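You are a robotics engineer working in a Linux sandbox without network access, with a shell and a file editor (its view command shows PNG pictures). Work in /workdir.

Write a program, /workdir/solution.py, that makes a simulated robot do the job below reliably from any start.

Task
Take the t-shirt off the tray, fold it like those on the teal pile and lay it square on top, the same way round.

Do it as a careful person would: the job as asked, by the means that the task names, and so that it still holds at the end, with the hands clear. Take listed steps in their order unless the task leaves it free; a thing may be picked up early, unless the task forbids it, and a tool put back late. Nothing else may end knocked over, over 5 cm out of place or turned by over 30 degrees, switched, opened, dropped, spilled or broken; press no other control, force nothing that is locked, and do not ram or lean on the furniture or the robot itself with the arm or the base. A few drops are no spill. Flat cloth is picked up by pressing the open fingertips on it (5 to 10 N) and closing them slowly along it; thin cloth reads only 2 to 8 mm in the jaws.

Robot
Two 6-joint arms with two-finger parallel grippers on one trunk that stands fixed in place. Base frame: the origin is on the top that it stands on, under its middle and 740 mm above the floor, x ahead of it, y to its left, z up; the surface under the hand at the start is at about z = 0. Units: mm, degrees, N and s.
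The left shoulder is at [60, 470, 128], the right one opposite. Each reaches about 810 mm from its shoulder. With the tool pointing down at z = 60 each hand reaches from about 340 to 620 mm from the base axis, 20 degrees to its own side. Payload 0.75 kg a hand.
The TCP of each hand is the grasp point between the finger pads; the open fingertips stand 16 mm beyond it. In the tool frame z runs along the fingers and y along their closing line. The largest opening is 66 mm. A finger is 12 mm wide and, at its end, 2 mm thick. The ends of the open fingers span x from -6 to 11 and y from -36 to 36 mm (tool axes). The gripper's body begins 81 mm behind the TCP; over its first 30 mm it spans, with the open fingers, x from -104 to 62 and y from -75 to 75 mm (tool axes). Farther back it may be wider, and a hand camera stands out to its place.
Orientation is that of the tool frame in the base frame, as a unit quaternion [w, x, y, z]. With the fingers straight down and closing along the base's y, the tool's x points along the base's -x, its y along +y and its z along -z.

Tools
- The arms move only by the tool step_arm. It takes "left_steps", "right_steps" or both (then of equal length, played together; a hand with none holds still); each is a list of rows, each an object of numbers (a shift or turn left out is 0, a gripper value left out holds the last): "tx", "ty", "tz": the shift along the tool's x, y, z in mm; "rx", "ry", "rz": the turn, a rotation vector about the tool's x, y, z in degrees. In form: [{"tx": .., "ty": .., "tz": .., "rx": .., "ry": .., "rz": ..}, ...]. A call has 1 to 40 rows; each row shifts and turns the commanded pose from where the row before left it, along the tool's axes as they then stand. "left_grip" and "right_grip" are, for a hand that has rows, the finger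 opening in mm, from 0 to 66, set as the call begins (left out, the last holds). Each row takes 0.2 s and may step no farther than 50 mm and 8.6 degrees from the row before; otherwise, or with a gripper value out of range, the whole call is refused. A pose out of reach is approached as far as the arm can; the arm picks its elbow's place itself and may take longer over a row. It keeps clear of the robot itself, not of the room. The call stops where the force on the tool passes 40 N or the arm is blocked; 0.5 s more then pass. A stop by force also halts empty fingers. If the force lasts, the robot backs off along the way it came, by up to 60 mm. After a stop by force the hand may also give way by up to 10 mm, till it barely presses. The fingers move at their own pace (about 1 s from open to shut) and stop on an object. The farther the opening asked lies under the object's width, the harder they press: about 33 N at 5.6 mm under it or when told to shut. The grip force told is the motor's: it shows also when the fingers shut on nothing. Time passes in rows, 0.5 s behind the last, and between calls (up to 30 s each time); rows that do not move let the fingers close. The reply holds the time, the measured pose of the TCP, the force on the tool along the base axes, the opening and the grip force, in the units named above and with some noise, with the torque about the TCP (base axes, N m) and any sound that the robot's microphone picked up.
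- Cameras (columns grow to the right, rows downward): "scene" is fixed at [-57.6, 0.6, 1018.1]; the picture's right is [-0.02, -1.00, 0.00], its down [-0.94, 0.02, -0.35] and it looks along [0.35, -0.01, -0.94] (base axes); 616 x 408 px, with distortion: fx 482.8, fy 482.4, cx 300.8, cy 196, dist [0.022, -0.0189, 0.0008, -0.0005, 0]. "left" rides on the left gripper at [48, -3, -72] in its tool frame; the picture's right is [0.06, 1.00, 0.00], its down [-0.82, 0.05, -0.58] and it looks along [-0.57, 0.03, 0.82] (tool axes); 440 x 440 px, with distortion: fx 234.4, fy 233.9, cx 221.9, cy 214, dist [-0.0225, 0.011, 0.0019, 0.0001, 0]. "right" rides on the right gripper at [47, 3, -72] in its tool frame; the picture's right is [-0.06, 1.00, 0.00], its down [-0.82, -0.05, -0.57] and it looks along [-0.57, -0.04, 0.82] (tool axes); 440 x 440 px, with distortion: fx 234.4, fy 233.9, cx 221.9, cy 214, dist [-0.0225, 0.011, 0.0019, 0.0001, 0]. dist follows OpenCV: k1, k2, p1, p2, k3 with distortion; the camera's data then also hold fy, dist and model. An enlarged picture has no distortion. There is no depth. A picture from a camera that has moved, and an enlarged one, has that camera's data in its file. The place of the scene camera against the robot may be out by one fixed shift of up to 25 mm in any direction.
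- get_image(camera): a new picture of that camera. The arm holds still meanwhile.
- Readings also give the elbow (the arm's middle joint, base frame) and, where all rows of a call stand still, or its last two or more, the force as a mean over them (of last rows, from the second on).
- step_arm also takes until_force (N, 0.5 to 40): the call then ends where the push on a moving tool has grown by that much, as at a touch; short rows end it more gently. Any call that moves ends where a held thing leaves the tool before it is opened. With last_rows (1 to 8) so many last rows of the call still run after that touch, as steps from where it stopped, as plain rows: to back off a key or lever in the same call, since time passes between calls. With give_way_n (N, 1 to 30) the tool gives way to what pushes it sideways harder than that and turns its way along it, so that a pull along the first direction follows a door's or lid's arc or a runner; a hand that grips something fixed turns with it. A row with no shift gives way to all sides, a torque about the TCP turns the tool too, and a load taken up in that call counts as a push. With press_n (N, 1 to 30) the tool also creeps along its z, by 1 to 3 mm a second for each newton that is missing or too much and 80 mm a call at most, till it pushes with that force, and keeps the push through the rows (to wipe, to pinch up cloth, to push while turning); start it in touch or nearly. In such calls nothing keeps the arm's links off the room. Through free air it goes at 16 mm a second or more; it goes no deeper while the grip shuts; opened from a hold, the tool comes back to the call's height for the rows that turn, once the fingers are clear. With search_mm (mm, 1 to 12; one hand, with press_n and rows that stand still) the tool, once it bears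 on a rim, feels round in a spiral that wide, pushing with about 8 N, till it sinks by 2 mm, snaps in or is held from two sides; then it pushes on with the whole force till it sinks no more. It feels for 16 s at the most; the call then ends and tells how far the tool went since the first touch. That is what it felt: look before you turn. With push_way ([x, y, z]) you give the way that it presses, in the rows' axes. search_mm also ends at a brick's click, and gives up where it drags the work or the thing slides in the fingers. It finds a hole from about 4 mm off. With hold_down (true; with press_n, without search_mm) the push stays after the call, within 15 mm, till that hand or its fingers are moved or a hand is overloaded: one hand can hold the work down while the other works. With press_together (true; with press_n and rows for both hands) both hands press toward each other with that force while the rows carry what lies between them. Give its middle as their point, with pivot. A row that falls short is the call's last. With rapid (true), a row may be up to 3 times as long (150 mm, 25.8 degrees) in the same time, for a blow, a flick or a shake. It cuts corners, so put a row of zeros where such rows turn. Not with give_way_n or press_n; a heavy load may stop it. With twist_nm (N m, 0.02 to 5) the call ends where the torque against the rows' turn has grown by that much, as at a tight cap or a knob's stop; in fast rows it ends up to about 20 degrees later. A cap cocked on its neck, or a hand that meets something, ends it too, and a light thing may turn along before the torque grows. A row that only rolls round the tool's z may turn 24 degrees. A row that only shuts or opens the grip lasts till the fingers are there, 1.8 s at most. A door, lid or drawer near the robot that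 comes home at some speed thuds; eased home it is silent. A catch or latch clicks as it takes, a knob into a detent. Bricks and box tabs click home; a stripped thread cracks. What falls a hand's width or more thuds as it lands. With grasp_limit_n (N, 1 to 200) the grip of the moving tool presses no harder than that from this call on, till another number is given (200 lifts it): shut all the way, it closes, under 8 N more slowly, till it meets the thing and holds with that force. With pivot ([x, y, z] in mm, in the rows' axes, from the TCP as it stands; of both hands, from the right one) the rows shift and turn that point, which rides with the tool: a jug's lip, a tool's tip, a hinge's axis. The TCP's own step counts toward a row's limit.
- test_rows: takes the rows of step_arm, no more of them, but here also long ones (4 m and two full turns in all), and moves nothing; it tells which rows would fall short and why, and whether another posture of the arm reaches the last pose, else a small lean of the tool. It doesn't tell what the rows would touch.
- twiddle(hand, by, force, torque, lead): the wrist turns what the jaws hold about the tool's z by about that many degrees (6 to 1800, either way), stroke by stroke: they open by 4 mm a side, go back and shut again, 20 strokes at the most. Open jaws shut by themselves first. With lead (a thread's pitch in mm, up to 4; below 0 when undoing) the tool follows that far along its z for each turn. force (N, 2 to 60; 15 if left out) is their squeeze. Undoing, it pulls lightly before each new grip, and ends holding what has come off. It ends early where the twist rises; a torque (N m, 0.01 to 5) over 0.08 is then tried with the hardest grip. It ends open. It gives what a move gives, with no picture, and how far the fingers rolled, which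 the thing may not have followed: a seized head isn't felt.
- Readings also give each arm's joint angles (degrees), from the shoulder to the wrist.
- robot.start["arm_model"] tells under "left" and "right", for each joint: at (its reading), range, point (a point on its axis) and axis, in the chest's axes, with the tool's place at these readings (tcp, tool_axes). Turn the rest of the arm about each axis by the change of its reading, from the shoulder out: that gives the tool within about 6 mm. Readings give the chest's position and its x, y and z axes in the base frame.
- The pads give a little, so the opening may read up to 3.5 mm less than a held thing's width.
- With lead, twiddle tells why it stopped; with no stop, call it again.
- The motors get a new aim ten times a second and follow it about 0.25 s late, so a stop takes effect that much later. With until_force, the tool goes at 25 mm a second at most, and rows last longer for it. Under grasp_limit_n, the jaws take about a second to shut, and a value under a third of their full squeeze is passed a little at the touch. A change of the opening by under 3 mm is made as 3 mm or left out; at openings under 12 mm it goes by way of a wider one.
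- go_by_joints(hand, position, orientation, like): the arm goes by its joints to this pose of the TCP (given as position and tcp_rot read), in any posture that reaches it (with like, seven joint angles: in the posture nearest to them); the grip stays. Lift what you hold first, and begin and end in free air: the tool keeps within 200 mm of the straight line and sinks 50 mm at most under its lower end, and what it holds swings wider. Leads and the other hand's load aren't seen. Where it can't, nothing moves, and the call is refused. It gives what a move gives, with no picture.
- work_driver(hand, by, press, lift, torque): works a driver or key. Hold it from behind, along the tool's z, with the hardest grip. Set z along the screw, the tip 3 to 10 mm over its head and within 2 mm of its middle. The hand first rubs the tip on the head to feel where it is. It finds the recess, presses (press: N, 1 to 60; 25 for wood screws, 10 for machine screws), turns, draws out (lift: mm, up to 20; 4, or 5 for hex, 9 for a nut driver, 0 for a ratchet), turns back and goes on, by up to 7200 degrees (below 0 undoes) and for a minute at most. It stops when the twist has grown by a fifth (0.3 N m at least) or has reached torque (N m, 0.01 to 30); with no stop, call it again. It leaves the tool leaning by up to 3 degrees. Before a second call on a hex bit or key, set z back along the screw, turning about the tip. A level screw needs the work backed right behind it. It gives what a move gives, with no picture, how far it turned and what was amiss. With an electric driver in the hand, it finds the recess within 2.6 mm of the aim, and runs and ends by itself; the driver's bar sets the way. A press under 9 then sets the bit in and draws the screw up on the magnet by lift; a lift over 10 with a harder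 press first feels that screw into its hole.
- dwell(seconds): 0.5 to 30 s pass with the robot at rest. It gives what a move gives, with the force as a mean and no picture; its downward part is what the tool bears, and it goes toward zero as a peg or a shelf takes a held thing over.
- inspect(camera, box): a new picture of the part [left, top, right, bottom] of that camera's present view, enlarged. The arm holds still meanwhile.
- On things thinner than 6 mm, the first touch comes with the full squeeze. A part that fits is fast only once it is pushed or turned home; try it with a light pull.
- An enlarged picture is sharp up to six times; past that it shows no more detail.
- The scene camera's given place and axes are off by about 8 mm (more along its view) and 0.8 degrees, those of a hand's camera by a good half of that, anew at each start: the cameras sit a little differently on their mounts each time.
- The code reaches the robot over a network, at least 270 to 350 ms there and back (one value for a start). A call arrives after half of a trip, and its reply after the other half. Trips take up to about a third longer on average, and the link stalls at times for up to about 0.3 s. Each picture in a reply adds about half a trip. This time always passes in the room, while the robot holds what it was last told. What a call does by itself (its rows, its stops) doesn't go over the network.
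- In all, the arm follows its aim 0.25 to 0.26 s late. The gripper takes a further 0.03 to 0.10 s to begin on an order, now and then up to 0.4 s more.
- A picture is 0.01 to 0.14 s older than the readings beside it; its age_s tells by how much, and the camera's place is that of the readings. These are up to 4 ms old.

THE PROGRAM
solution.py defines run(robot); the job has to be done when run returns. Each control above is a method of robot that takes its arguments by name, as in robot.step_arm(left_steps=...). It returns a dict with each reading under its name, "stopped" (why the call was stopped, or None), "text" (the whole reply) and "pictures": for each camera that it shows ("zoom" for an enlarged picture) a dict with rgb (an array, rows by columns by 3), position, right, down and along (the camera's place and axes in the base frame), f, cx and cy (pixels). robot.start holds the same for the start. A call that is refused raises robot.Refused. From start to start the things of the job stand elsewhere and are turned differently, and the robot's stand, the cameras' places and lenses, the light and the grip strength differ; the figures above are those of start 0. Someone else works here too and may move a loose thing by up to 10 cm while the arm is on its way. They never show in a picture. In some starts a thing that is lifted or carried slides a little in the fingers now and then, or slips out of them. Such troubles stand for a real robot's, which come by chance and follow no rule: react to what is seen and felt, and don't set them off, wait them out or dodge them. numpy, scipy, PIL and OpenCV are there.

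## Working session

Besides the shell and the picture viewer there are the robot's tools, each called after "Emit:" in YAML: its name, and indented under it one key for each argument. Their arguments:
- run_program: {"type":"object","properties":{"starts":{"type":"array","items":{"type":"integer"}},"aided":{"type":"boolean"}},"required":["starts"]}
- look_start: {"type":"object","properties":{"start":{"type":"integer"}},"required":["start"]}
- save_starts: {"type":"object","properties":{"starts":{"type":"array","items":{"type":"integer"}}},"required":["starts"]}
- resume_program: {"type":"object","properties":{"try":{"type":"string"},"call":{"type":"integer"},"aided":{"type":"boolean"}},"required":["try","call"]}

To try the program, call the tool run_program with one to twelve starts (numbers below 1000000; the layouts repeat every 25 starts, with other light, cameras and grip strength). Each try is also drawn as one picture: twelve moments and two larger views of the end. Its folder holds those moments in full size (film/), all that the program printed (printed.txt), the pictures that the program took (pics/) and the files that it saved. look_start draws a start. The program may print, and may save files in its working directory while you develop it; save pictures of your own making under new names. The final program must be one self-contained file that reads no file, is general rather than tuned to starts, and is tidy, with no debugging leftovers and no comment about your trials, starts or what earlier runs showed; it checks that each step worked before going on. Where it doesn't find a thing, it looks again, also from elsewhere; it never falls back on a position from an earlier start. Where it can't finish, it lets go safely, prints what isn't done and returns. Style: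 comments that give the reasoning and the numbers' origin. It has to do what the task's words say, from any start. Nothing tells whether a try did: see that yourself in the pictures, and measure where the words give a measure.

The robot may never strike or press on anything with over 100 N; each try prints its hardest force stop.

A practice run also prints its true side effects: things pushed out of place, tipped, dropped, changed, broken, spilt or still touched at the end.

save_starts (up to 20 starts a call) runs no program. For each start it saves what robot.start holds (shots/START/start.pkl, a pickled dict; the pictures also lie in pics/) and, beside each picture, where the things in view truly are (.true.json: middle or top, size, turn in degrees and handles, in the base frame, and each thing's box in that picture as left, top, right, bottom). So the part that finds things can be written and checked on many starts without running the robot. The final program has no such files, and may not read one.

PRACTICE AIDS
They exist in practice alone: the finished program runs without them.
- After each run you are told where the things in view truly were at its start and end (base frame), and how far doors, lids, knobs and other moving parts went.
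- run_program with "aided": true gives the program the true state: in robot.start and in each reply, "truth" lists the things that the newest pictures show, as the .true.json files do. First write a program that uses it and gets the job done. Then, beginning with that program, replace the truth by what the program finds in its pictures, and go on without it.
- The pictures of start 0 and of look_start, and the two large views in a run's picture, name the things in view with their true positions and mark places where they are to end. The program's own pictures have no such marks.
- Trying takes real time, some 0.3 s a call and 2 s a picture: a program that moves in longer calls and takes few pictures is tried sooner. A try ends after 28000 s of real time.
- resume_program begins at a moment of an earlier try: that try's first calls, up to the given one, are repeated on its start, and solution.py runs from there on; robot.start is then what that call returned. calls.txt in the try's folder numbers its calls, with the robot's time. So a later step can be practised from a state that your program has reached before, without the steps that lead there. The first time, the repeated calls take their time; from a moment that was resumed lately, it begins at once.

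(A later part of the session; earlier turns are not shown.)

```bash
cd /workdir; cat dev/base.py
```

```text
import cv2
import numpy as np
from scipy import ndimage
from scipy.optimize import least_squares, minimize
from scipy.spatial.transform import Rotation

HANDS = ("left", "right")
SIDE = {"left": 1.0, "right": -1.0}
OTHER = {"left": "right", "right": "left"}
UP = np.array([0.0, 0.0, 1.0])
SHOULDER = {"left": np.array([60.0, 470.0, 128.0]), "right": np.array([60.0, -470.0, 128.0])}
UPPER_ARM, FOREARM, WRIST_TO_TCP = 306.0, 300.0, 200.0
TIP = np.array([2.5, 0.0, 16.0])


def note(*what):
    pass


def show(name, view, *marks, **more):
    pass


class Trouble(Exception):
    """A step did not work; the caller lets go, looks again and retries."""


def unit(v):
    v = np.asarray(v, float)
    return v / max(np.linalg.norm(v), 1e-9)


def dist(a, b):
    return float(np.linalg.norm(np.asarray(a, float) - b))


def heading(v):
    return float(np.degrees(np.arctan2(v[1], v[0])))


def way(angle):
    return np.array([np.cos(np.radians(angle)), np.sin(np.radians(angle))])


def wrap(angle, period=360.0):
    return (angle + period / 2) % period - period / 2


def at(xy, z):
    return np.array([xy[0], xy[1], z], float)


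def turn(vector):
    return Rotation.from_rotvec(vector).as_matrix()


def tool(yaw, tilt=0.0, forward=0.0):
    rot = turn(UP * np.radians(yaw)) @ turn([0, -np.radians(tilt), 0]) @ np.diag([-1.0, 1.0, -1.0])
    return turn([0, -np.radians(forward), 0]) @ rot


def bearing(hand, point):
    return heading(np.asarray(point, float)[:2] - SHOULDER[hand][:2])


def posture(hand, tcp, rot):
    wrist = tcp - WRIST_TO_TCP * rot[:, 2]
    span = wrist - SHOULDER[hand]
    stretch = np.linalg.norm(span)
    out = unit(span * [1, 1, 0])
    d = min(stretch, UPPER_ARM + FOREARM - 0.1)
    rise = np.arctan2(span[2], span @ out) + np.arccos((UPPER_ARM**2 + d * d - FOREARM**2) / (2 * UPPER_ARM * d))
    elbow = SHOULDER[hand] + UPPER_ARM * (np.cos(rise) * out + np.sin(rise) * UP)
    fore, across = unit(wrist - elbow), np.cross(UP, out)
    axes = [(SHOULDER[hand], UP), (SHOULDER[hand], across), (elbow, across),
            (wrist, fore), (wrist, unit(np.cross(fore, rot[:, 2]))), (wrist, rot[:, 2])]
    return stretch, np.degrees(np.arccos(np.clip(fore @ rot[:, 2], -1, 1))), axes


def offset_pose(hand, tcp, rot, offsets):
    axes = posture(hand, tcp, rot)[2]
    shift = sum(o * np.cross(axis, tcp - point) for o, (point, axis) in zip(offsets, axes))
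    return tcp + shift, turn(sum(o * axis for o, (_, axis) in zip(offsets, axes))) @ rot


def reaches(hand, tip, rot):
    stretch, bend, _ = posture(hand, tip - rot @ TIP, rot)
    return stretch < 588 and bend < 118


def leaned(hand, tip, rot):
    if reaches(hand, tip, rot):
        return rot
    axis = -np.cross(UP, unit((tip - SHOULDER[hand]) * [1, 1, 0]))
    for lean in np.arange(2.0, 100.0, 2.0):
        if reaches(hand, tip, turn(axis * np.radians(lean)) @ rot):
            lean = next(a for a in np.arange(lean - 1.75, lean + 0.1, 0.25)
                        if reaches(hand, tip, turn(axis * np.radians(a)) @ rot))
            return turn(axis * np.radians(lean)) @ rot
    raise Trouble(f"the {hand} hand can't reach {np.round(tip)}")


def pinch_pose(hand, xy, yaw, least_tilt=0.0, hover=70.0):
    """Level fingertips, closing across yaw (or as near to that as the reach allows)."""
    out = bearing(hand, xy)
    off = wrap(yaw - out, 180)
    for share in np.linspace(1, 0, 11):
        for tilt in np.arange(least_tilt, 43, 3.0):
            rot = tool(out + off * share, tilt)
            if reaches(hand, at(xy, hover), rot):
                return rot
    return None


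def project(cam, points):
    p = np.asarray(points, float) - cam["position"]
    depth = np.maximum(p @ cam["along"], 1.0)
    x, y = p @ cam["right"] / depth, p @ cam["down"] / depth
    if "dist" in cam:
        k1, k2, p1, p2, k3 = cam["dist"]
        r2 = np.minimum(x * x + y * y, 4.0)
        g = 1 + k1 * r2 + k2 * r2**2 + k3 * r2**3
        x, y = x * g + 2 * p1 * x * y + p2 * (r2 + 2 * x * x), y * g + p1 * (r2 + 2 * y * y) + 2 * p2 * x * y
    return np.stack([cam["f"] * x + cam["cx"], cam.get("fy", cam["f"]) * y + cam["cy"]], -1)


def shifted(cam, error):
    rot = turn(error[3:6])
    return dict(cam, position=cam["position"] + error[:3], **{k: rot @ cam[k] for k in ("right", "down", "along")})


def fingertip_pixel(cam, tcp, rot):
    image = cv2.GaussianBlur(cam["rgb"], (0, 0), 1.0).astype(float)
    high, low = image.max(2), image.min(2)
    dark = (high < 0.5 * np.percentile(high, 75)) & (high - low < 0.38 * high + 3)
    dark = largest(ndimage.binary_opening(dark, np.ones((3, 3))))
    if dark.sum() < 500:
        return None
    pixels = np.argwhere(dark)[:, ::-1].astype(float)
    along = pixels @ unit(project(cam, tcp + 16 * rot[:, 2]) - project(cam, tcp - 20 * rot[:, 2]))
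    return pixels[along > along.max() - 2].mean(0)


def largest(mask):
    labels, count = ndimage.label(mask)
    if count == 0:
        return mask
    return labels == 1 + np.argmax(np.bincount(labels.ravel())[1:])


class View:
    """Pictures redrawn from straight above on a level plane, one pixel a millimetre."""

    def __init__(self, cams, z, xs, ys):
        self.cams, self.x0, self.y0 = cams, xs[1], ys[1]
        self.x, self.y = np.meshgrid(np.arange(xs[1], xs[0], -1.0), np.arange(ys[1], ys[0], -1.0), indexing="ij")
        grid = np.stack([self.x, self.y, np.full_like(self.x, z)], -1)
        self.rgb = np.zeros(grid.shape, np.float32)
        self.seen = np.zeros(self.x.shape, bool)
        for cam in cams:
            uv = project(cam, grid).astype(np.float32)
            rows, cols = cam["rgb"].shape[:2]
            new = (uv[..., 0] > 1) & (uv[..., 0] < cols - 2) & (uv[..., 1] > 1) & (uv[..., 1] < rows - 2) & ~self.seen
            self.rgb[new] = cv2.remap(cam["rgb"], uv[..., 0], uv[..., 1], cv2.INTER_LINEAR)[new] * cam.get("gain", 1)
            self.seen |= new
        self.classify()

    def classify(self):
        self.soft = cv2.GaussianBlur(self.rgb, (0, 0), 1.2) + 0.01
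        r, g, b = np.moveaxis(self.soft, 2, 0)
        self.teal = (g > 1.25 * r) & (b > 1.15 * r) & self.seen

    def grain(self):
        """Fine pattern of the picture, with its contrast evened out."""
        def blur(image, sigma):
            return cv2.GaussianBlur(image * self.seen, (0, 0), sigma) / (cv2.GaussianBlur(self.seen * 1.0, (0, 0), sigma) + 1e-6)

        light = np.log(self.rgb[..., 0].astype(float) + 5)
        detail = blur(light, 2.5) - blur(light, 12)
        return self.seen * detail / np.sqrt(blur(detail**2, 25) + 1e-5)

    def xy(self, pixels):
        pixels = np.asarray(pixels, float)
        return np.stack([self.x0 - pixels[..., 1], self.y0 - pixels[..., 0]], -1)

    def px(self, xy):
        xy = np.asarray(xy, float)
        return np.stack([self.y0 - xy[..., 1], self.x0 - xy[..., 0]], -1)

    def points(self, mask):
        return np.stack([self.x[mask], self.y[mask]], -1)

    def outline(self, mask):
        found = cv2.findContours(mask.astype(np.uint8), cv2.RETR_EXTERNAL, cv2.CHAIN_APPROX_NONE)[0]
        return self.xy(max(found, key=len)[:, 0])


def aligned(cam, scene):
    """A hand camera's picture, turned until the table in it falls on the table in the scene picture."""
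    area = (-100, 660), (cam["position"][1] - 520, cam["position"][1] + 520)
    own, known = View([cam], 0, *area), View([scene], 0, *area)
    shared = ndimage.binary_erosion(own.seen & known.seen, iterations=8) & (known.x > 40) & (known.x < 535)
    if shared.sum() < 8000:
        return cam
    every = slice(None, None, shared.sum() // 3000)
    points = known.points(shared)[every]
    rays, target, grain = np.c_[points, np.zeros(len(points))] - cam["position"], known.grain()[shared][every], own.grain()

    def mismatch(degrees):
        back = rays @ turn(np.radians(degrees))
        pixels = own.px(cam["position"][:2] - back[:, :2] * cam["position"][2] / back[:, 2:])
        return 0.002 * np.sum(np.square(degrees)) - np.mean(target * ndimage.map_coordinates(grain, pixels.T[::-1], order=1))

    steps = np.arange(-6, 6.1, 0.6)
    guess = np.array(min(((a, b, c) for a in steps for b in steps for c in steps[2:-2:2]), key=mismatch))
    fit = minimize(mismatch, guess, method="Nelder-Mead", options={"initial_simplex": guess + 0.4 * np.eye(4, 3), "xatol": 0.02})
    note("aligned", fit.x, round(-fit.fun, 2), shared.sum())
    gain = np.median(known.rgb[shared]) / np.median(own.rgb[shared])
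    return dict(shifted(cam, np.r_[0, 0, 0, np.radians(fit.x)]) if fit.fun < -0.2 else cam, gain=gain)


class Rig:
    def __init__(self, robot):
        self.robot = robot
        self.now = robot.start
        self.scene = robot.start["pictures"]["scene"]
        self.scene_error = np.zeros(6)
        self.offsets = {h: np.zeros(6) for h in HANDS}
        self.aim, self.goal = {}, {}
        for hand in HANDS:
            self.adopt(hand)

    def call(self, name, **arguments):
        try:
            reply = getattr(self.robot, name)(**arguments)
        except self.robot.Refused as refusal:
            raise Trouble(str(refusal)) from refusal
        if "left_position" in reply:
            self.now = reply
        return reply

    def read(self, hand):
        w, x, y, z = self.now[hand + "_tcp_rot"]
        return np.array(self.now[hand + "_position"], float), Rotation.from_quat([x, y, z, w]).as_matrix()

    def where(self, hand):
        tcp, rot = offset_pose(hand, *self.read(hand), self.offsets[hand])
        return tcp + rot @ TIP, rot

    def adopt(self, hand):
        self.aim[hand], self.goal[hand] = self.read(hand), self.where(hand)

    def tip(self, hand):
        return self.goal[hand][0].copy()

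    def gap(self, hand):
        return self.now[hand + "_finger_gap"]

    def plan(self, legs, step):
        hands = [h for h in HANDS if any(h in leg for leg in legs)]
        last, paths = dict(self.goal), {h: [] for h in hands}
        for leg in legs:
            ends = {}
            for h in hands:
                tip, rot = leg.get(h, last[h])
                ends[h] = np.array(tip, float), last[h][1] if rot is None else rot

            def poses(share):
                found = {}
                for h in hands:
                    (p, rot), (q, end) = last[h], ends[h]
                    tip = p + (q - p) * share
                    rot = leaned(h, tip, rot @ turn(Rotation.from_matrix(rot.T @ end).as_rotvec() * share))
                    found[h] = offset_pose(h, tip - rot @ TIP, rot, -self.offsets[h])
                return found

            def cost(a, b):
                return max(max(dist(a[h][0], b[h][0]) / leg.get("step", step),
                               Rotation.from_matrix(a[h][1].T @ b[h][1]).magnitude() / np.radians(7.5)) for h in hands)

            shares = np.linspace(0, 1, 21)
            samples = [poses(s) for s in shares]
            spent = np.cumsum([0] + [cost(a, b) + 1e-6 for a, b in zip(samples, samples[1:])])
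            count = max(leg.get("rows", 1), int(np.ceil(spent[-1] - 1e-3)))
            for share in np.interp(np.linspace(0, spent[-1], count + 1)[1:], spent, shares):
                for h, pose in poses(share).items():
                    paths[h].append(pose)
            last.update(ends)
        return paths, last

    def move(self, *legs, grip=None, step=45.0, **options):
        legs = ({h: self.goal[h] for h in grip or ()} | legs[0],) + legs[1:] if legs else ({h: self.goal[h] for h in grip},)
        paths, ends = self.plan(legs, step)
        rows = {h: [] for h in paths}
        aim = dict(self.aim)
        for poses in zip(*paths.values()):
            parts = max(int(np.ceil(max(dist(aim[h][0], p) / 49.5, Rotation.from_matrix(aim[h][1].T @ r).magnitude()
                                        / np.radians(8.5), 0.1))) for h, (p, r) in zip(paths, poses))
            for h, (p, r) in zip(paths, poses):
                here, rot = aim[h]
                spin = Rotation.from_matrix(rot.T @ r).as_rotvec() / parts
                for _ in range(parts):
                    values = np.r_[rot.T @ (p - here) / parts, np.degrees(spin)]
                    rows[h].append(dict(zip(("tx", "ty", "tz", "rx", "ry", "rz"), map(float, values))))
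                    rot = rot @ turn(spin)
                aim[h] = p, r
        for first in range(0, len(next(iter(rows.values()))), 40):
            reply = self.call("step_arm", **{h + "_steps": r[first:first + 40] for h, r in rows.items()},
                              **{h + "_grip": float(g) for h, g in (grip or {}).items()}, **options)
            if reply["stopped"] or "out of reach" in reply["text"]:
                for h in paths:
                    self.adopt(h)
                raise Trouble(reply["stopped"] or "an arm fell short of its way")
        self.aim, self.goal = aim, ends

    def park(self, hands=HANDS, **options):
        self.move({h: (at(self.tip(h), max(self.tip(h)[2], 130)), None) for h in hands},
                  {h: ([300, SIDE[h] * 540, 240], tool(0)) for h in hands}, **options)

    def zoom(self, points):
        uv = project(shifted(self.scene, self.scene_error), points)
        size = self.scene["rgb"].shape[1::-1]
        low, high = np.clip(uv.min(0), 0, size), np.clip(uv.max(0), 0, size)
        if (high - low).min() < 20:
            return None
        return self.call("inspect", camera="scene", box=[int(v) for v in (*low, *high)])["pictures"]["zoom"]

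    def hand_picture(self, hand):
        cam = self.call("get_image", camera=hand)["pictures"][hand]
        tcp, rot = self.read(hand)
        clear = int(project(cam, tcp + rot @ TIP)[1]) - 24
        true_tcp, true_rot = offset_pose(hand, tcp, rot, self.offsets[hand])
        fix = true_rot @ rot.T
        return dict(cam, rgb=cam["rgb"][:clear], position=true_tcp + fix @ (cam["position"] - tcp),
                    **{k: fix @ cam[k] for k in ("right", "down", "along")})

    def lookout(self, hand, y):
        scene = shifted(self.call("get_image", camera="scene")["pictures"]["scene"], self.scene_error)
        cams = []
        for x, tilt in ((170, 0), (215, 14), (290, 24)):
            self.move({hand: ([x, y, 325], tool(0, tilt))}, {"rows": 2}, grip={hand: 66})
            cams.append(aligned(self.hand_picture(hand), scene))
        self.park([hand])
        return cams

    def look(self, xs=(-20, 640), ys=(-400, 470), z=4.0, tiles=1, hands_free=True):
        cuts = np.linspace(*ys, tiles + 1)
        cams = [self.zoom([[x, y, z] for x in xs for y in part]) for part in zip(cuts, cuts[1:])]
        view = View([shifted(cam, self.scene_error) for cam in cams if cam], z, xs, ys)
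        cut_off = view.teal & ndimage.binary_dilation(~view.seen, iterations=3)
        if hands_free and (cut_off.sum() > 30 or view.teal.sum() < 5000):
            hand = "right" if cut_off.any() and view.y[cut_off].mean() < -120 else "left"
            view = View(view.cams + self.lookout(hand, SIDE[hand] * 210), z, xs, ys)
        return view

    def in_view(self, point):
        uv = project(self.scene, point)
        return bool(np.all(uv > 22) and np.all(uv < np.array(self.scene["rgb"].shape[1::-1]) - 22))

    def calibrate(self):
        seen = []
        for i, h in enumerate(HANDS):
            for x, y, z, tilt, yaw in ((400, 300, 40, 45, 90), (330, 150, 40, 45, 100), (230, 180, 40, 45, 110), (430, 120, 90, 70, 90),
                                       (440, 300, 100, 70, 90), (330, 250, 200, 70, 90)):
                spots = [np.array([x, SIDE[h] * v, z if h == "left" and v >= 120 else max(z, 150)]) for v in range(y, -60, -30)]
                spot = next(filter(self.in_view, spots), None)
                if spot is None:
                    continue
                self.move({h: (at(self.tip(h), max(self.tip(h)[2], spot[2])), None)},
                          {h: (spot, tool(-SIDE[h] * yaw, tilt))}, {"rows": 1}, grip={h: 0})
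                tcp, rot = self.read(h)
                tip = tcp + rot @ TIP
                cam = self.zoom([tip + [a, b, 0] for a in (-60, 60) for b in (-60, 60)])
                pixel = fingertip_pixel(cam, tcp, rot) if cam else None
                if pixel is not None:
                    lever = np.array([np.cross(axis, tip - point) for point, axis in posture(h, tcp, rot)[2]]).T
                    seen.append((i, cam, tip, lever, pixel))
            self.park([h], grip={h: 50})

        def misses(e):
            return np.array([(project(shifted(cam, e), tip + lever @ e[6 + 6 * i:12 + 6 * i]) - pixel)
                             * dist(tip, cam["position"]) / cam["f"] for i, cam, tip, lever, pixel in seen])

        spread = np.r_[[15.0] * 3, np.radians([0.6] * 3 + [0.5, 0.5, 0.5, 2, 2, 2] * 2)]
        fit = least_squares(lambda e: np.r_[misses(e).ravel(), e / spread], np.zeros(18), x_scale=spread, loss="soft_l1", f_scale=2.0)
        self.scene_error, self.offsets = fit.x[:6], {"left": fit.x[6:12], "right": fit.x[12:]}
        note("calibration", np.hypot(*misses(fit.x).T).round(1))
        for h in HANDS:
            self.goal[h] = self.where(h)
```

```bash
cd /workdir; cat dev/shape.py
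```

```text
from base import *
from scipy.spatial import cKDTree

LENGTH, HALF = 503.0, 175.0
HALF_OUTLINE = [(13, 0, "collar"), (11, 30, "collar"), (0, 58, "collar"), (14, 77, "shoulder"), (53, 175, "sleeve"), (112, 268, "sleeve"),
                (215, 207, "sleeve"), (206, 180, "armpit"), (270, 179, "waist"), (LENGTH - 130, 176, "hip"), (LENGTH, 174, "hem"), (LENGTH, 0, None)]


def pattern():
    rows = []
    for (u0, v0, name), (u1, v1, _) in zip(HALF_OUTLINE, HALF_OUTLINE[1:]):
        a, b = np.array([u0, v0]), np.array([u1, v1])
        count = round(dist(a, b) / 8)
        du, dv = unit(b - a)
        for share in (np.arange(count) + 0.5) / count:
            for side in (1, -1):
                rows.append(((a + (b - a) * share) * [1, side], np.array([-dv, du * side]), name, side))
    return [np.array(column) for column in zip(*rows)]


POINTS, NORMALS, PARTS, SIDES = pattern()


class Frame:
    def __init__(self, origin, angle):
        self.origin, self.angle = np.asarray(origin, float), angle
        self.axes = np.array([way(angle), way(angle + 90)])

    def xy(self, *uv):
        return self.origin + np.asarray(uv if len(uv) == 2 else uv[0], float) @ self.axes

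    def uv(self, xy):
        return (np.asarray(xy, float) - self.origin) @ self.axes.T


def stray(uv, margin):
    """Share of an outline that lies beside or beyond the hem end of the pattern."""
    u, v = uv[..., 0], np.abs(uv[..., 1])
    return np.mean((u > LENGTH + margin) | (u > LENGTH - 150) & (v > HALF + margin), -1)


class Outline:
    def __init__(self, view, mask):
        raw = view.outline(mask)
        self.points = ndimage.gaussian_filter1d(raw, 2, axis=0, mode="wrap")
        tangent = ndimage.gaussian_filter1d(raw, 4, axis=0, order=1, mode="wrap")
        normals = tangent[:, ::-1] * [1, -1] / np.maximum(np.linalg.norm(tangent, axis=1, keepdims=True), 1e-6)
        self.normals = normals * np.sign(np.sum(normals * (raw - raw.mean(0))))
        self.tree = cKDTree(self.points)

    def hem_corner(self, leg=155):
        """Outward direction and place of a square corner whose straight legs are too long for a sleeve's."""
        length = np.r_[0, np.cumsum(np.linalg.norm(np.diff(self.points, axis=0), axis=1))]
        here = np.arange(0, length[-1], 3.0)
        offsets = np.linspace(15, leg, 15)
        index = np.searchsorted(length, (here[:, None, None] + np.array([offsets, -offsets])) % length[-1])
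        legs, corner = self.points[index] @ [1, 1j], np.searchsorted(length, here)
        chords = legs[..., -1] - legs[..., 0]
        chords /= np.maximum(np.abs(chords), 1e-6)
        bow = np.abs(((legs - legs[..., :1]) / (chords[..., None] + 1e-9)).imag).max((1, 2))
        skew = np.abs(90 - np.abs(np.angle(chords[:, 0] * chords[:, 1].conj(), deg=True)))
        outward = -np.c_[chords.sum(1).real, chords.sum(1).imag]
        good = (bow < 9) & (skew < 22) & (np.sum(outward * self.normals[corner], 1) > 0) & (outward[:, 0] > 0.3)
        if not good.any():
            return None
        best = np.argmin(np.where(good, bow, np.inf))
        note("corner", bow[best].round(1), skew[best].round(1))
        return self.points[corner[best]], unit(outward[best])

    def agreement(self, points, normals, width):
        gaps, nearest = self.tree.query(points, distance_upper_bound=3 * width)
        nearest = np.minimum(nearest, len(self.points) - 1)
        facing = np.sum(normals * self.normals[nearest], -1)
        return np.exp(-0.5 * (gaps / width) ** 2) * np.clip((facing - 0.8) / 0.15, 0, 1), nearest

    def fit(self, parts, width=8.0, side=None):
        chosen = np.isin(PARTS, parts) & ((SIDES == side) | (side is None))
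        points, normals = POINTS[chosen], NORMALS[chosen]
        z, n = points @ [1, 1j], normals @ [1, 1j]
        anchors = np.linspace(0, len(z) - 1, 14).astype(int)
        spin = (self.normals[::4] @ [1, 1j])[:, None] / n[anchors]
        shift = ((self.points[::4] @ [1, 1j])[:, None] - spin * z[anchors]).ravel()
        spin = spin.ravel()

        def plane(c):
            return np.stack([c.real, c.imag], -1)

        some = slice(None, None, 3)
        scores = self.agreement(plane(spin[:, None] * z[some] + shift[:, None]), plane(spin[:, None] * n[some]), 1.5 * width)[0].mean(1)
        scores -= (side is None) * 3 * stray(plane(((self.points[::12] @ [1, 1j]) - shift[:, None]) / spin[:, None]), 25)
        best = None
        for k in np.argsort(-scores)[:40]:
            frame = Frame(plane(shift[k]), np.degrees(np.angle(spin[k])))
            for w in width * np.array([2, 2, 1.5, 1.5, 1, 1, 1]):
                placed = frame.xy(points)
                weight, nearest = self.agreement(placed, normals @ frame.axes, w)
                across, arm = self.normals[nearest], placed - placed.mean(0)
                rows = np.c_[across, (arm[:, 0] * across[:, 1] - arm[:, 1] * across[:, 0]) / 100]
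                miss = np.sum((self.points[nearest] - placed) * across, 1)
                step = np.linalg.solve(rows.T @ (rows * weight[:, None]) + 0.2 * np.eye(3), rows.T @ (miss * weight))
                centre = placed.mean(0)
                frame = Frame(centre + step[:2] + turn(UP * step[2] / 100)[:2, :2] @ (frame.origin - centre),
                              frame.angle + np.degrees(step[2] / 100))
            frame.match = self.agreement(frame.xy(POINTS), NORMALS @ frame.axes, width)[0]
            frame.stray = stray(frame.uv(self.points), 15)
            frame.score = frame.match[chosen].mean() - (side is None) * 3 * frame.stray
            if best is None or frame.score > best.score:
                best = frame
        return best


def matched(frame, part, side=None):
    return frame.match[(PARTS == part) & ((SIDES == side) | (side is None))].mean()


TOP, BOTTOM = ("collar", "shoulder"), ("hip", "hem")
WHOLE = TOP + BOTTOM + ("waist", "armpit", "sleeve")
```

```bash
cd /workdir; cat dev/job.py
```

```text
from shape import *

V = {}
MIDDLE = -55.0
PILE_LENGTH, PILE_WIDTH, PILE_TOP = 244.0, 215.0, 41.0
TRAY_ASIDE = Frame([365, -490], 0)


def pair(x, y, z, half, tilt=25.0, forward=0.0, yaw=90.0, **more):
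    return {h: ([x, y + SIDE[h] * half, z], tool(-SIDE[h] * yaw, tilt, forward)) for h in HANDS} | more


def rectangle(view, mask):
    box = view.xy(cv2.boxPoints(cv2.minAreaRect(view.px(view.outline(mask)).astype(np.float32))))
    a, b = sorted((box[1] - box[0], box[2] - box[1]), key=lambda edge: abs(edge[1]))
    frame = Frame(box.mean(0), wrap(heading(a), 180))
    frame.size, frame.box = np.linalg.norm([a, b], axis=1), box
    return frame


def solid(mask):
    mask = ndimage.binary_fill_holes(largest(ndimage.binary_closing(ndimage.binary_opening(mask, np.ones((3, 3))), np.ones((5, 5)))))
    if mask.sum() < 3000:
        raise Trouble("no teal cloth in sight")
    return mask


def footprint(cams, centre, top, beyond=-np.inf):
    area = (centre[0] - 260, centre[0] + 260), (max(centre[1] - 260, beyond), centre[1] + 260)
    high, low = View(cams, top - 8, *area), View(cams, 8, *area)
    mask = solid(high.teal & low.teal)
    found = rectangle(high, mask)
    show("footprint", high, lines=[found.box], mask=mask)
    note("footprint", found.origin, round(found.angle, 1), found.size)
    return found


def printed(view, mask):
    inner = ndimage.binary_erosion(mask, iterations=8)
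    return inner & (view.soft[..., 0] > 0.8 * view.soft[..., 1]) & (view.soft[..., 0] > 1.8 * np.median(view.soft[mask][:, 0]))


def inside(view, mask, point, margin):
    depth = ndimage.distance_transform_edt(mask)
    points = view.points(depth >= min(margin, depth.max()))
    return points[np.argmin(np.linalg.norm(points - point, axis=1))]


def far_end(view, mask, direction):
    points = view.points(mask)
    along = points @ direction
    end = points[along > along.max() - 4]
    end = end[np.argmin(np.linalg.norm(end - end.mean(0), axis=1))]
    inward = unit(points[np.linalg.norm(points - end, axis=1) < 45].mean(0) - end)
    return end + 16 * inward, heading(inward)


def extent(uv, axis, where, band=8):
    """Least and greatest value along one axis, in a band across the other."""
    values = uv[np.abs(uv[:, 1 - axis] - where) < band, axis]
    if not len(values):
        raise Trouble("the shirt is not where it should lie")
    return np.array([values.min(), values.max()])


class Job(Rig):
    pile = pile_home = tray = tray_home = None
    pile_out = False

    def cloth(self, view):
        uv = np.abs(self.pile.uv(np.stack([view.x, view.y], -1)))
        return solid(view.teal & ((uv[..., 0] > PILE_LENGTH / 2 + 40) | (uv[..., 1] > PILE_WIDTH / 2 + 15)))

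    def press(self, hands, force, shift=None, rows=6, toward=None, **more):
        if toward is not None:
            more["push_way"] = (self.aim[hands[0]][1].T @ toward).tolist()
        self.move({h: (self.tip(h) + (0 if shift is None else at(shift, 0)), None) for h in hands} | {"rows": rows}, press_n=force, **more)

    def touch(self, hands, force, **more):
        for rows in (8, 5, 5, 5, 5, 5):
            before = {h: self.read(h)[0] for h in hands}
            self.press(hands, force, rows=rows, **more)
            if all(dist(self.read(h)[0], before[h]) < 5 or self.now[h + "_contact_force"][2] > 7 for h in hands):
                return

    def shut(self, hands, force):
        self.press(hands, force, grip={h: 0 for h in hands})
        for h in hands:
            self.adopt(h)
        self.check(hands)

    def holds(self, hand):
        return 0.8 < self.gap(hand) < 24

    def check(self, hands=HANDS):
        if not all(map(self.holds, hands)):
            raise Trouble("nothing in the fingers")

    def approach(self, poses, opening, floor=0.0, hover=75.0):
        self.move({h: (at(self.tip(h), max(self.tip(h)[2], hover)), None) for h in poses},
                  {h: (at(xy, hover), rot) for h, (xy, rot) in poses.items()},
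                  {h: (at(xy, floor + 16) - 8 * rot[:, 2] * [1, 1, 0], rot) for h, (xy, rot) in poses.items()} | {"step": 20},
                  grip={h: opening for h in poses})

    def pinch(self, spots, opening=44, floor=0.0, tilt=0.0, hover=75.0):
        poses = {h: (xy, pinch_pose(h, xy, yaw, tilt)) for h, (xy, yaw) in spots.items()}
        if any(rot is None for _, rot in poses.values()):
            raise Trouble("the cloth is out of reach")
        self.approach(poses, opening, floor, hover)
        self.touch(list(spots), 5)
        self.shut(list(spots), 5)

    def release(self, hands=HANDS, opening=40):
        self.move({"rows": 2}, grip={h: opening for h in hands})

    def clear_hands(self):
        holding = [h for h in HANDS if self.holds(h)]
        empty = [h for h in HANDS if h not in holding]
        if empty:
            self.release(empty)
            self.park(empty)
        if not holding:
            return
        z = max(self.tip(h)[2] for h in holding)
        if z > 90 and len(holding) == 2:
            half = np.clip(dist(self.tip("left"), self.tip("right")) / 2 - 15, 75, 200)
            self.move(pair(400, MIDDLE, z, half), pair(200, MIDDLE, 70, half))
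        elif z > 90:
            self.drop(*holding, z)
        self.release(holding)
        self.park(holding)

    def drop(self, hand, z):
        y = -110 if self.pile_out else 90
        rot = tool(-SIDE[hand] * 50)
        self.move({hand: (at(self.tip(hand), max(z, 420)), None)}, {hand: ([420, y, 380], rot)}, {hand: ([420, y, 300], rot)},
                  {hand: ([150, y if self.pile_out else y + 70, 60], rot)})

    def retry(self, tries, step, *arguments):
        for left in range(tries - 1, -1, -1):
            try:
                if self.unsettled:
                    self.clear_hands()
                    self.unsettled = False
                return step(*arguments)
            except Trouble as trouble:
                note("TROUBLE", step.__name__, trouble)
                self.unsettled = True
                if not left:
                    raise

    unsettled = False

    def find_tray(self):
        view = self.look((20, 560), (-560, 160), z=20, hands_free=False)
        r, g, b = np.moveaxis(view.soft, 2, 0)
        wood = np.median(view.soft[(r > 1.25 * b) & view.seen], 0)
        grey = (b / r > 1.22 * wood[2] / wood[0]) & (b > 0.9 * wood[2]) & view.seen & ~view.teal
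        mask = largest(ndimage.binary_opening(ndimage.binary_fill_holes(grey) & (view.x < 515), np.ones((9, 9))))
        if mask.sum() < 60000:
            raise Trouble("the tray is not in sight")
        self.tray = rectangle(view, mask) if not self.tray_home else self.sized(rectangle(view, mask))
        show("tray", view, lines=[self.tray.box])
        note("tray", self.tray.origin, round(self.tray.angle, 1), self.tray.size)

    def sized(self, tray):
        return tray

    def slide_tray(self, goal):
        def rim(frame, z):
            return at(frame.xy(0, 3 - self.tray_home.size[1] / 2), z), tool(frame.angle)

        start = self.tray
        self.move({"right": rim(start, 90)}, {"right": rim(start, 12), "step": 25}, grip={"right": 40})
        try:
            self.move(grip={"right": 0})
            self.check(["right"])
            corner = [Frame([TRAY_ASIDE.origin[0], self.tray_home.origin[1] - 40], 0)] if TRAY_ASIDE in (start, goal) else []
            self.move(*[{"right": rim(stop, 15)} for stop in corner + [goal]], step=30)
            self.tray = goal
        finally:
            self.move(grip={"right": 30})
            self.park(["right"])

    def clear_tray(self):
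        self.find_tray()
        self.tray_home = self.tray_home or self.tray
        self.slide_tray(TRAY_ASIDE)

    def return_tray(self):
        if self.tray is TRAY_ASIDE:
            self.slide_tray(self.tray_home)
        self.find_tray()
        if dist(self.tray.origin, self.tray_home.origin) > 20 or abs(self.tray.angle - self.tray_home.angle) > 8:
            self.slide_tray(self.tray_home)
            raise Trouble("the tray is not back in its place")

    def lift_heap(self, floor):
        view = self.look()
        mask = self.cloth(view)
        centre = inside(view, mask, view.points(mask).mean(0) - [15, 0], 25)
        show("heap", view, centre)
        self.carry_off(centre, floor)

    def carry_off(self, spot, floor):
        hand = "left" if spot[1] > 100 else "right"
        self.pinch({hand: (spot, -SIDE[hand] * 50)}, opening=60, floor=floor, hover=130)
        self.drop(hand, 0)
        self.check([hand])
        self.release([hand], 50)
        self.park([hand])

    def shake_out(self, spot):
        self.pinch({"left": spot})
        rot = tool(-50)
        self.move({"left": (at(self.tip("left"), 150), None)}, {"left": ([320, 130, V["lift"]], rot)}, {"rows": 2},
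                  {"left": ([320, 100, 515], rot)}, {"left": ([320, 200, 405], rot)}, {"left": ([320, 400, 205], rot)})
        self.check(["left"])
        view = self.look(hands_free=False)
        spot = far_end(view, self.cloth(view), way(-90))
        show("line", view, spot[0])
        self.pinch({"right": spot})

        def spread(x, z, forward=0):
            return pair(x, 0, z, 240, 0, forward, 65)

        self.raise_hands()
        self.move(spread(420, 400), spread(430, 360), spread(170, 100, 20), pair(150, 0, 34, 240, 0, 35))
        self.check()
        view = self.look(hands_free=False)
        mask = self.cloth(view)
        outline = Outline(view, mask)
        hem, corner = outline.fit(BOTTOM, 8), outline.hem_corner()
        note("diag", hem.score, corner)
        hem_free = hem.score > 0.66 and all(dist(hem.xy(LENGTH, s * HALF), self.tip(h)[:2]) > 70 for s in (1, -1) for h in HANDS)
        if corner and not hem_free:
            point, outward = corner
            spot = far_end(view, mask & (np.hypot(view.x - point[0], view.y - point[1]) < 70), outward)
            hand = max(HANDS, key=lambda h: dist(self.tip(h)[:2], point))
            if pinch_pose(hand, *spot) is not None:
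                show("diag", view, spot[0], spot[0] + 3)
                self.release([hand], 50)
                self.pinch({hand: spot})
                return self.hang_by_hem(155)
        if not hem_free:
            points = view.points(mask)
            far = mask & (view.x > points[:, 0].max() - 130)
            ends = {h: far_end(view, far, way(SIDE[h] * 42)) for h in HANDS}
            hand = min(HANDS, key=lambda h: np.sum(np.linalg.norm(points - ends[h][0] + 16 * way(ends[h][1]), axis=1) < 50))
            show("diag", view, ends[hand][0])
            self.release([hand], 50)
            self.pinch({hand: ends[hand]})
            self.raise_hands()
            self.move(spread(250, 450), spread(125, 430), spread(125, 375), spread(210, 270), spread(440, 70), spread(505, 32))
        self.release()
        self.park()

    def raise_hands(self):
        self.move({h: (at(self.tip(h), max(self.tip(h)[2], 105)), None) for h in HANDS})
        self.check()

    def lay_out(self, view, mask, hem):
        corners = sorted((hem.xy(LENGTH - 15, s * (HALF - 20)) for s in (1, -1)), key=lambda p: -p[1])
        corners = [inside(view, mask, p, 13) for p in corners]
        self.pinch({h: (p, hem.angle + 90) for h, p in zip(HANDS, corners)}, opening=36, tilt=15)
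        self.hang_by_hem(dist(*corners) / 2 + 4)

    def hang_by_hem(self, half):
        self.raise_hands()
        self.move(*[pair(x, MIDDLE, z, half) for x, z in ((350, 300), (380, 540), (530, 505), (555, 420), (480, 240))],
                  pair(330, MIDDLE, 85, half, forward=10), pair(128, MIDDLE, 42, half), pair(93, MIDDLE, 28, half, step=20))
        self.check()
        self.release(opening=44)
        self.move(pair(81, MIDDLE, 70, half, step=20))
        self.park()

    def lies_ready(self, view, mask, shirt, slack):
        if mask.sum() < 150000 or abs(wrap(shirt.angle - 180)) > 8 or abs(shirt.origin[0] - 555) > 35 or abs(shirt.origin[1] - MIDDLE) > 45:
            return False
        uv = shirt.uv(view.points(mask))
        ends = np.array([extent(uv, 0, v) for v in (-140, 0, 140)])
        widths = np.array([np.ptp(extent(uv, 1, u)) for u in (250, 350, 430)])
        sleeves = extent(uv, 1, 115, 55) * [-1, 1]
        note("ready?", ends.round().tolist(), widths, sleeves)
        return (ends[::2, 0].max() < 60 and ends[:, 1].min() > 465 - slack and np.ptp(ends[:, 1]) < 18 + slack
                and widths.min() > 335 - slack and sleeves.min() > 200)

    def flatten(self):
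        self.lays = self.misses = 0
        for count in range(V.get("tries", 12)):
            try:
                ready = self.retry(1, self.flatten_once, count)
                self.misses = 0
                if ready:
                    return ready
            except Trouble:
                self.misses += 1
        raise Trouble("the shirt would not lie flat")

    def flatten_once(self, count):
        view = self.look(tiles=2)
        mask = self.cloth(view)
        outline = Outline(view, mask)
        shirt, hem = outline.fit(TOP + ("sleeve", "waist", "hip"), 8), outline.fit(BOTTOM, 8)
        face_up = printed(view, mask).sum() > 500
        note("flatten", mask.sum(), "shirt", np.round([shirt.score, *shirt.origin, shirt.angle], 2).tolist(), "hem",
             np.round([hem.score, hem.angle], 2).tolist(), "print", printed(view, mask).sum())
        show("state", view, lines=[f.xy(POINTS[SIDES == s]) for f in (shirt if mask.sum() > 150000 else hem,) for s in (1, -1)])
        if not face_up and self.lies_ready(view, mask, shirt, 1.5 * count):
            return view, mask, shirt
        lays, self.lays = self.lays, 0
        if self.misses >= 2:
            self.lift_heap(0)
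        elif hem.score > 0.57:
            wrong_way = (mask.sum() > 150000 or face_up) and face_up == (abs(wrap(hem.angle)) > 90)
            s = 1 if face_up else -1
            corner = inside(view, mask, hem.xy(LENGTH, s * HALF), 12)
            corners = sorted((hem.xy(LENGTH - 15, s * (HALF - 20)) for s in (1, -1)), key=lambda p: -p[1])
            out_of_reach = any(pinch_pose(h, p, 0, 15) is None for h, p in zip(HANDS, corners))
            if (wrong_way or out_of_reach or lays >= 3) and pinch_pose("left", corner, 0) is not None:
                self.shake_out((corner, hem.angle + s * 45))
            else:
                self.lays = lays + 1
                self.lay_out(view, mask, hem)
        else:
            ends = [far_end(view, mask, way(angle)) for angle in (-15, 40, 90, 140)]
            self.shake_out(next((e for e in ends if dist(e[0], SHOULDER["left"][:2]) < 700), ends[2]))

    def fold_side(self, own, view, mask, shirt):
        s, cross = SIDE[own], OTHER[own]
        uv = shirt.uv(view.points(mask)) * [1, -s]
        sleeve = uv[(uv[:, 0] > 60) & (uv[:, 0] < 170)]
        tip = sleeve[sleeve[:, 1] > sleeve[:, 1].max() - 20].mean(0)
        end = extent(uv, 0, 140, 15)[1]
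        held = {own: tip, cross: np.array([end - 24, extent(uv, 1, end - 25)[1] - 10])}
        line = dict(zip((own, cross), V["lines"]))
        note("side", own, held)
        self.pinch({own: (shirt.xy(held[own] * [1, -s]), shirt.angle + 90), cross: (shirt.xy(held[cross] * [1, -s]), s * 115)}, opening=34, tilt=30)
        floor = {h: min(self.tip(h)[2], 12) for h in HANDS}

        def arc(share, beyond=0.0):
            leg = {}
            for h, (u, v) in held.items():
                radius = v - line[h]
                xy = shirt.xy(u, -s * (line[h] + radius * np.cos(np.pi * share) - beyond))
                z = floor[h] + 10 + 14 * share + 0.75 * radius * np.sin(np.pi * share)
                leg[h] = at(xy, z), tool(-s * 90, 30 * (1 - share)) if h == own else tool(s * (115 + 15 * share), 30)
            return leg

        self.move(*[arc(share) for share in np.linspace(0, 1, 7)[1:]], step=25)
        self.check()
        self.release(opening=30)
        self.move({own: arc(1, 45)[own]}, step=15)
        self.park()

    def halve(self, uv, shirt):
        at_hem, at_top = extent(uv, 1, 440).mean(), extent(uv, 1, 80).mean()
        half = V["half"]
        held = {h: extent(uv, 0, at_hem - SIDE[h] * half)[1] - 16 for h in HANDS}
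        note("hem", held)
        self.pinch({h: (shirt.xy(held[h], at_hem - SIDE[h] * half), shirt.angle + 90) for h in HANDS}, opening=36, tilt=33)
        floor = {h: min(self.tip(h)[2], 12) for h in HANDS}

        def arc(share, beyond=0.0, up=0.0):
            leg = {}
            for h in HANDS:
                radius = held[h] - V["line"]
                xy = shirt.xy(V["line"] + radius * np.cos(np.pi * share) - beyond, at_hem + (at_top - at_hem) * share - SIDE[h] * (half + 3 * share))
                leg[h] = at(xy, floor[h] + 10 + up + 12 * share + 0.8 * radius * np.sin(np.pi * share)), tool(shirt.angle + SIDE[h] * 90, 33)
            return leg

        self.move(*[arc(share) for share in np.linspace(0, 1, 9)[1:]], step=30)
        self.check()
        self.release(opening=30)
        self.move(arc(1, 35, 0), arc(1, 40, 60), step=15)
        self.park()

    def fold(self):
        view, mask, shirt = self.flatten()
        for h in HANDS:
            self.fold_side(h, view, mask, shirt)
            view = self.look(ys=(-400, 260))
            mask = self.cloth(view)
            show("side", view)
        uv = shirt.uv(view.points(mask))
        edges = np.array([extent(uv, 1, u) for u in (60, 150, 250, 350, 440)])
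        note("strip", edges.round().tolist(), np.ptp(edges, axis=1))
        if np.abs(np.abs(edges) - 103).max() > V.get("strict", 45):
            raise Trouble("the sides are not folded straight")
        self.halve(uv, shirt)
        view = self.look((180, 620), (MIDDLE - 200, MIDDLE + 200), z=12)
        mask = self.cloth(view)
        packet = rectangle(view, mask)
        uv = shirt.uv(view.points(mask))
        show("packet", view, lines=[packet.box])
        note("packet", packet.origin, round(packet.angle, 1), packet.size, "fill", round(mask.sum() / packet.size.prod(), 2), "fold", [extent(uv, 0, v)[1].round() for v in (-70, 0, 70)],
             "edges", [extent(uv, 1, u).round().tolist() for u in (50, 130, 200)])
        return packet, packet.uv(view.points(mask))

    def find_pile(self, top=PILE_TOP):
        self.pile = footprint(self.lookout("left", 400), (330, 580), top, 330)

    def push_pile(self, goal):
        pile = self.pile
        s = np.sign(goal[1] - pile.origin[1])
        rot = tool(pile.angle + s * 90, 25)
        start, touch = pile.xy(0, -s * (PILE_WIDTH / 2 + 45)), pile.xy(0, -s * (PILE_WIDTH / 2 + 2))
        behind = goal + touch - pile.origin
        self.approach({"left": (start, rot)}, 66, hover=170)
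        self.touch(["left"], 2, toward=-UP)
        self.press(["left"], 2, behind - start, rows=int(dist(start, behind) / 15), toward=-UP)
        self.adopt("left")
        self.move({"left": (at(behind - [0, s * 30], 30), rot)}, {"left": (at(behind - [0, s * 45], 170), rot)})
        self.park(["left"])
        self.pile = Frame(goal, pile.angle)

    def fetch_pile(self, packet):
        edge = packet.box[:, 1].max()
        self.find_pile()
        self.pile_home = self.pile_home or self.pile
        self.pile_out = True
        self.push_pile(np.array([self.pile.origin[0], edge + 25 + PILE_WIDTH / 2]))
        x, y = self.pile.origin
        self.pile = footprint(self.look((x - 190, x + 190), (y - 130, y + 190), PILE_TOP).cams, (x, y), PILE_TOP, edge + 8)

    def return_pile(self, top):
        self.push_pile(self.pile_home.origin)
        self.find_pile(top)
        self.pile_out = False

    def place(self, packet, uv):
        half, tilt = 72, 30
        pitch, opening, bite = V["scoop"]
        lower = opening / 2 * np.cos(np.radians(pitch))
        middle = extent(uv, 1, 50 - packet.size[0] / 2).mean()
        poses = {}
        for h in HANDS:
            v = middle + SIDE[h] * half
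            poses[h] = packet.xy(extent(uv, 0, v)[0] - 10 + lower, v), turn(UP * np.radians(packet.angle)) @ tool(-SIDE[h] * 90, tilt, pitch)
        self.approach(poses, opening, floor=opening / 2 * np.sin(np.radians(pitch)), hover=90)
        self.touch(HANDS, 3)
        if bite > -10:
            self.press(HANDS, 3, packet.axes[0] * (10 + bite), rows=5)
        self.shut(HANDS, 3)
        x, y = (self.tip("left") + self.tip("right"))[:2] / 2
        self.move(pair(x + 15, y, 90, half + 2, tilt, pitch), pair(x + 70, y, 210, half + 2, tilt, pitch / 2), pair(x + 70, y, 340, half + 2, tilt), step=30)
        self.check()
        length = PILE_LENGTH - V["held"]

        def over(d, height, inward=tilt, **more):
            return {h: (at(self.pile.xy(d - PILE_LENGTH / 2, SIDE[h] * (half + 2)), 10 + PILE_TOP + height),
                        tool(self.pile.angle - SIDE[h] * 90, inward + (8 if h == "right" else 0))) for h in HANDS} | more

        self.move(over(V["from"], length + 60), over(V["from"], length - 5), {"rows": 2}, step=25)
        self.check()
        self.move(over(20, length - 50), over(75, length - 95), over(140, 70), over(length - 25, 32), over(length, 20), step=15)
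        self.check()
        self.release(opening=34)
        self.move(over(length + 40, 22), over(length + 40, 80), step=15)
        self.park()

    def judge(self):
        x, y = self.pile.origin
        view = self.look((x - 200, x + 200), (y - 200, y + 200), 66)
        mask = solid(view.teal)
        ink = printed(view, mask)
        letters = ink & (view.soft[..., 2] < 0.7 * view.soft[..., 0])
        show("placed", view, lines=[self.pile.xy(np.array([[1, 1], [1, -1], [-1, -1], [-1, 1]]) * [PILE_LENGTH / 2, PILE_WIDTH / 2])])
        both = footprint(view.cams, (x, y), 66)
        note("judge", self.pile.uv(view.points(ink & ~letters)).mean(0), (ink & ~letters).sum(), self.pile.uv(view.points(letters)).mean(0), letters.sum(),
             self.pile.uv(both.box).min(0), self.pile.uv(both.box).max(0))
```

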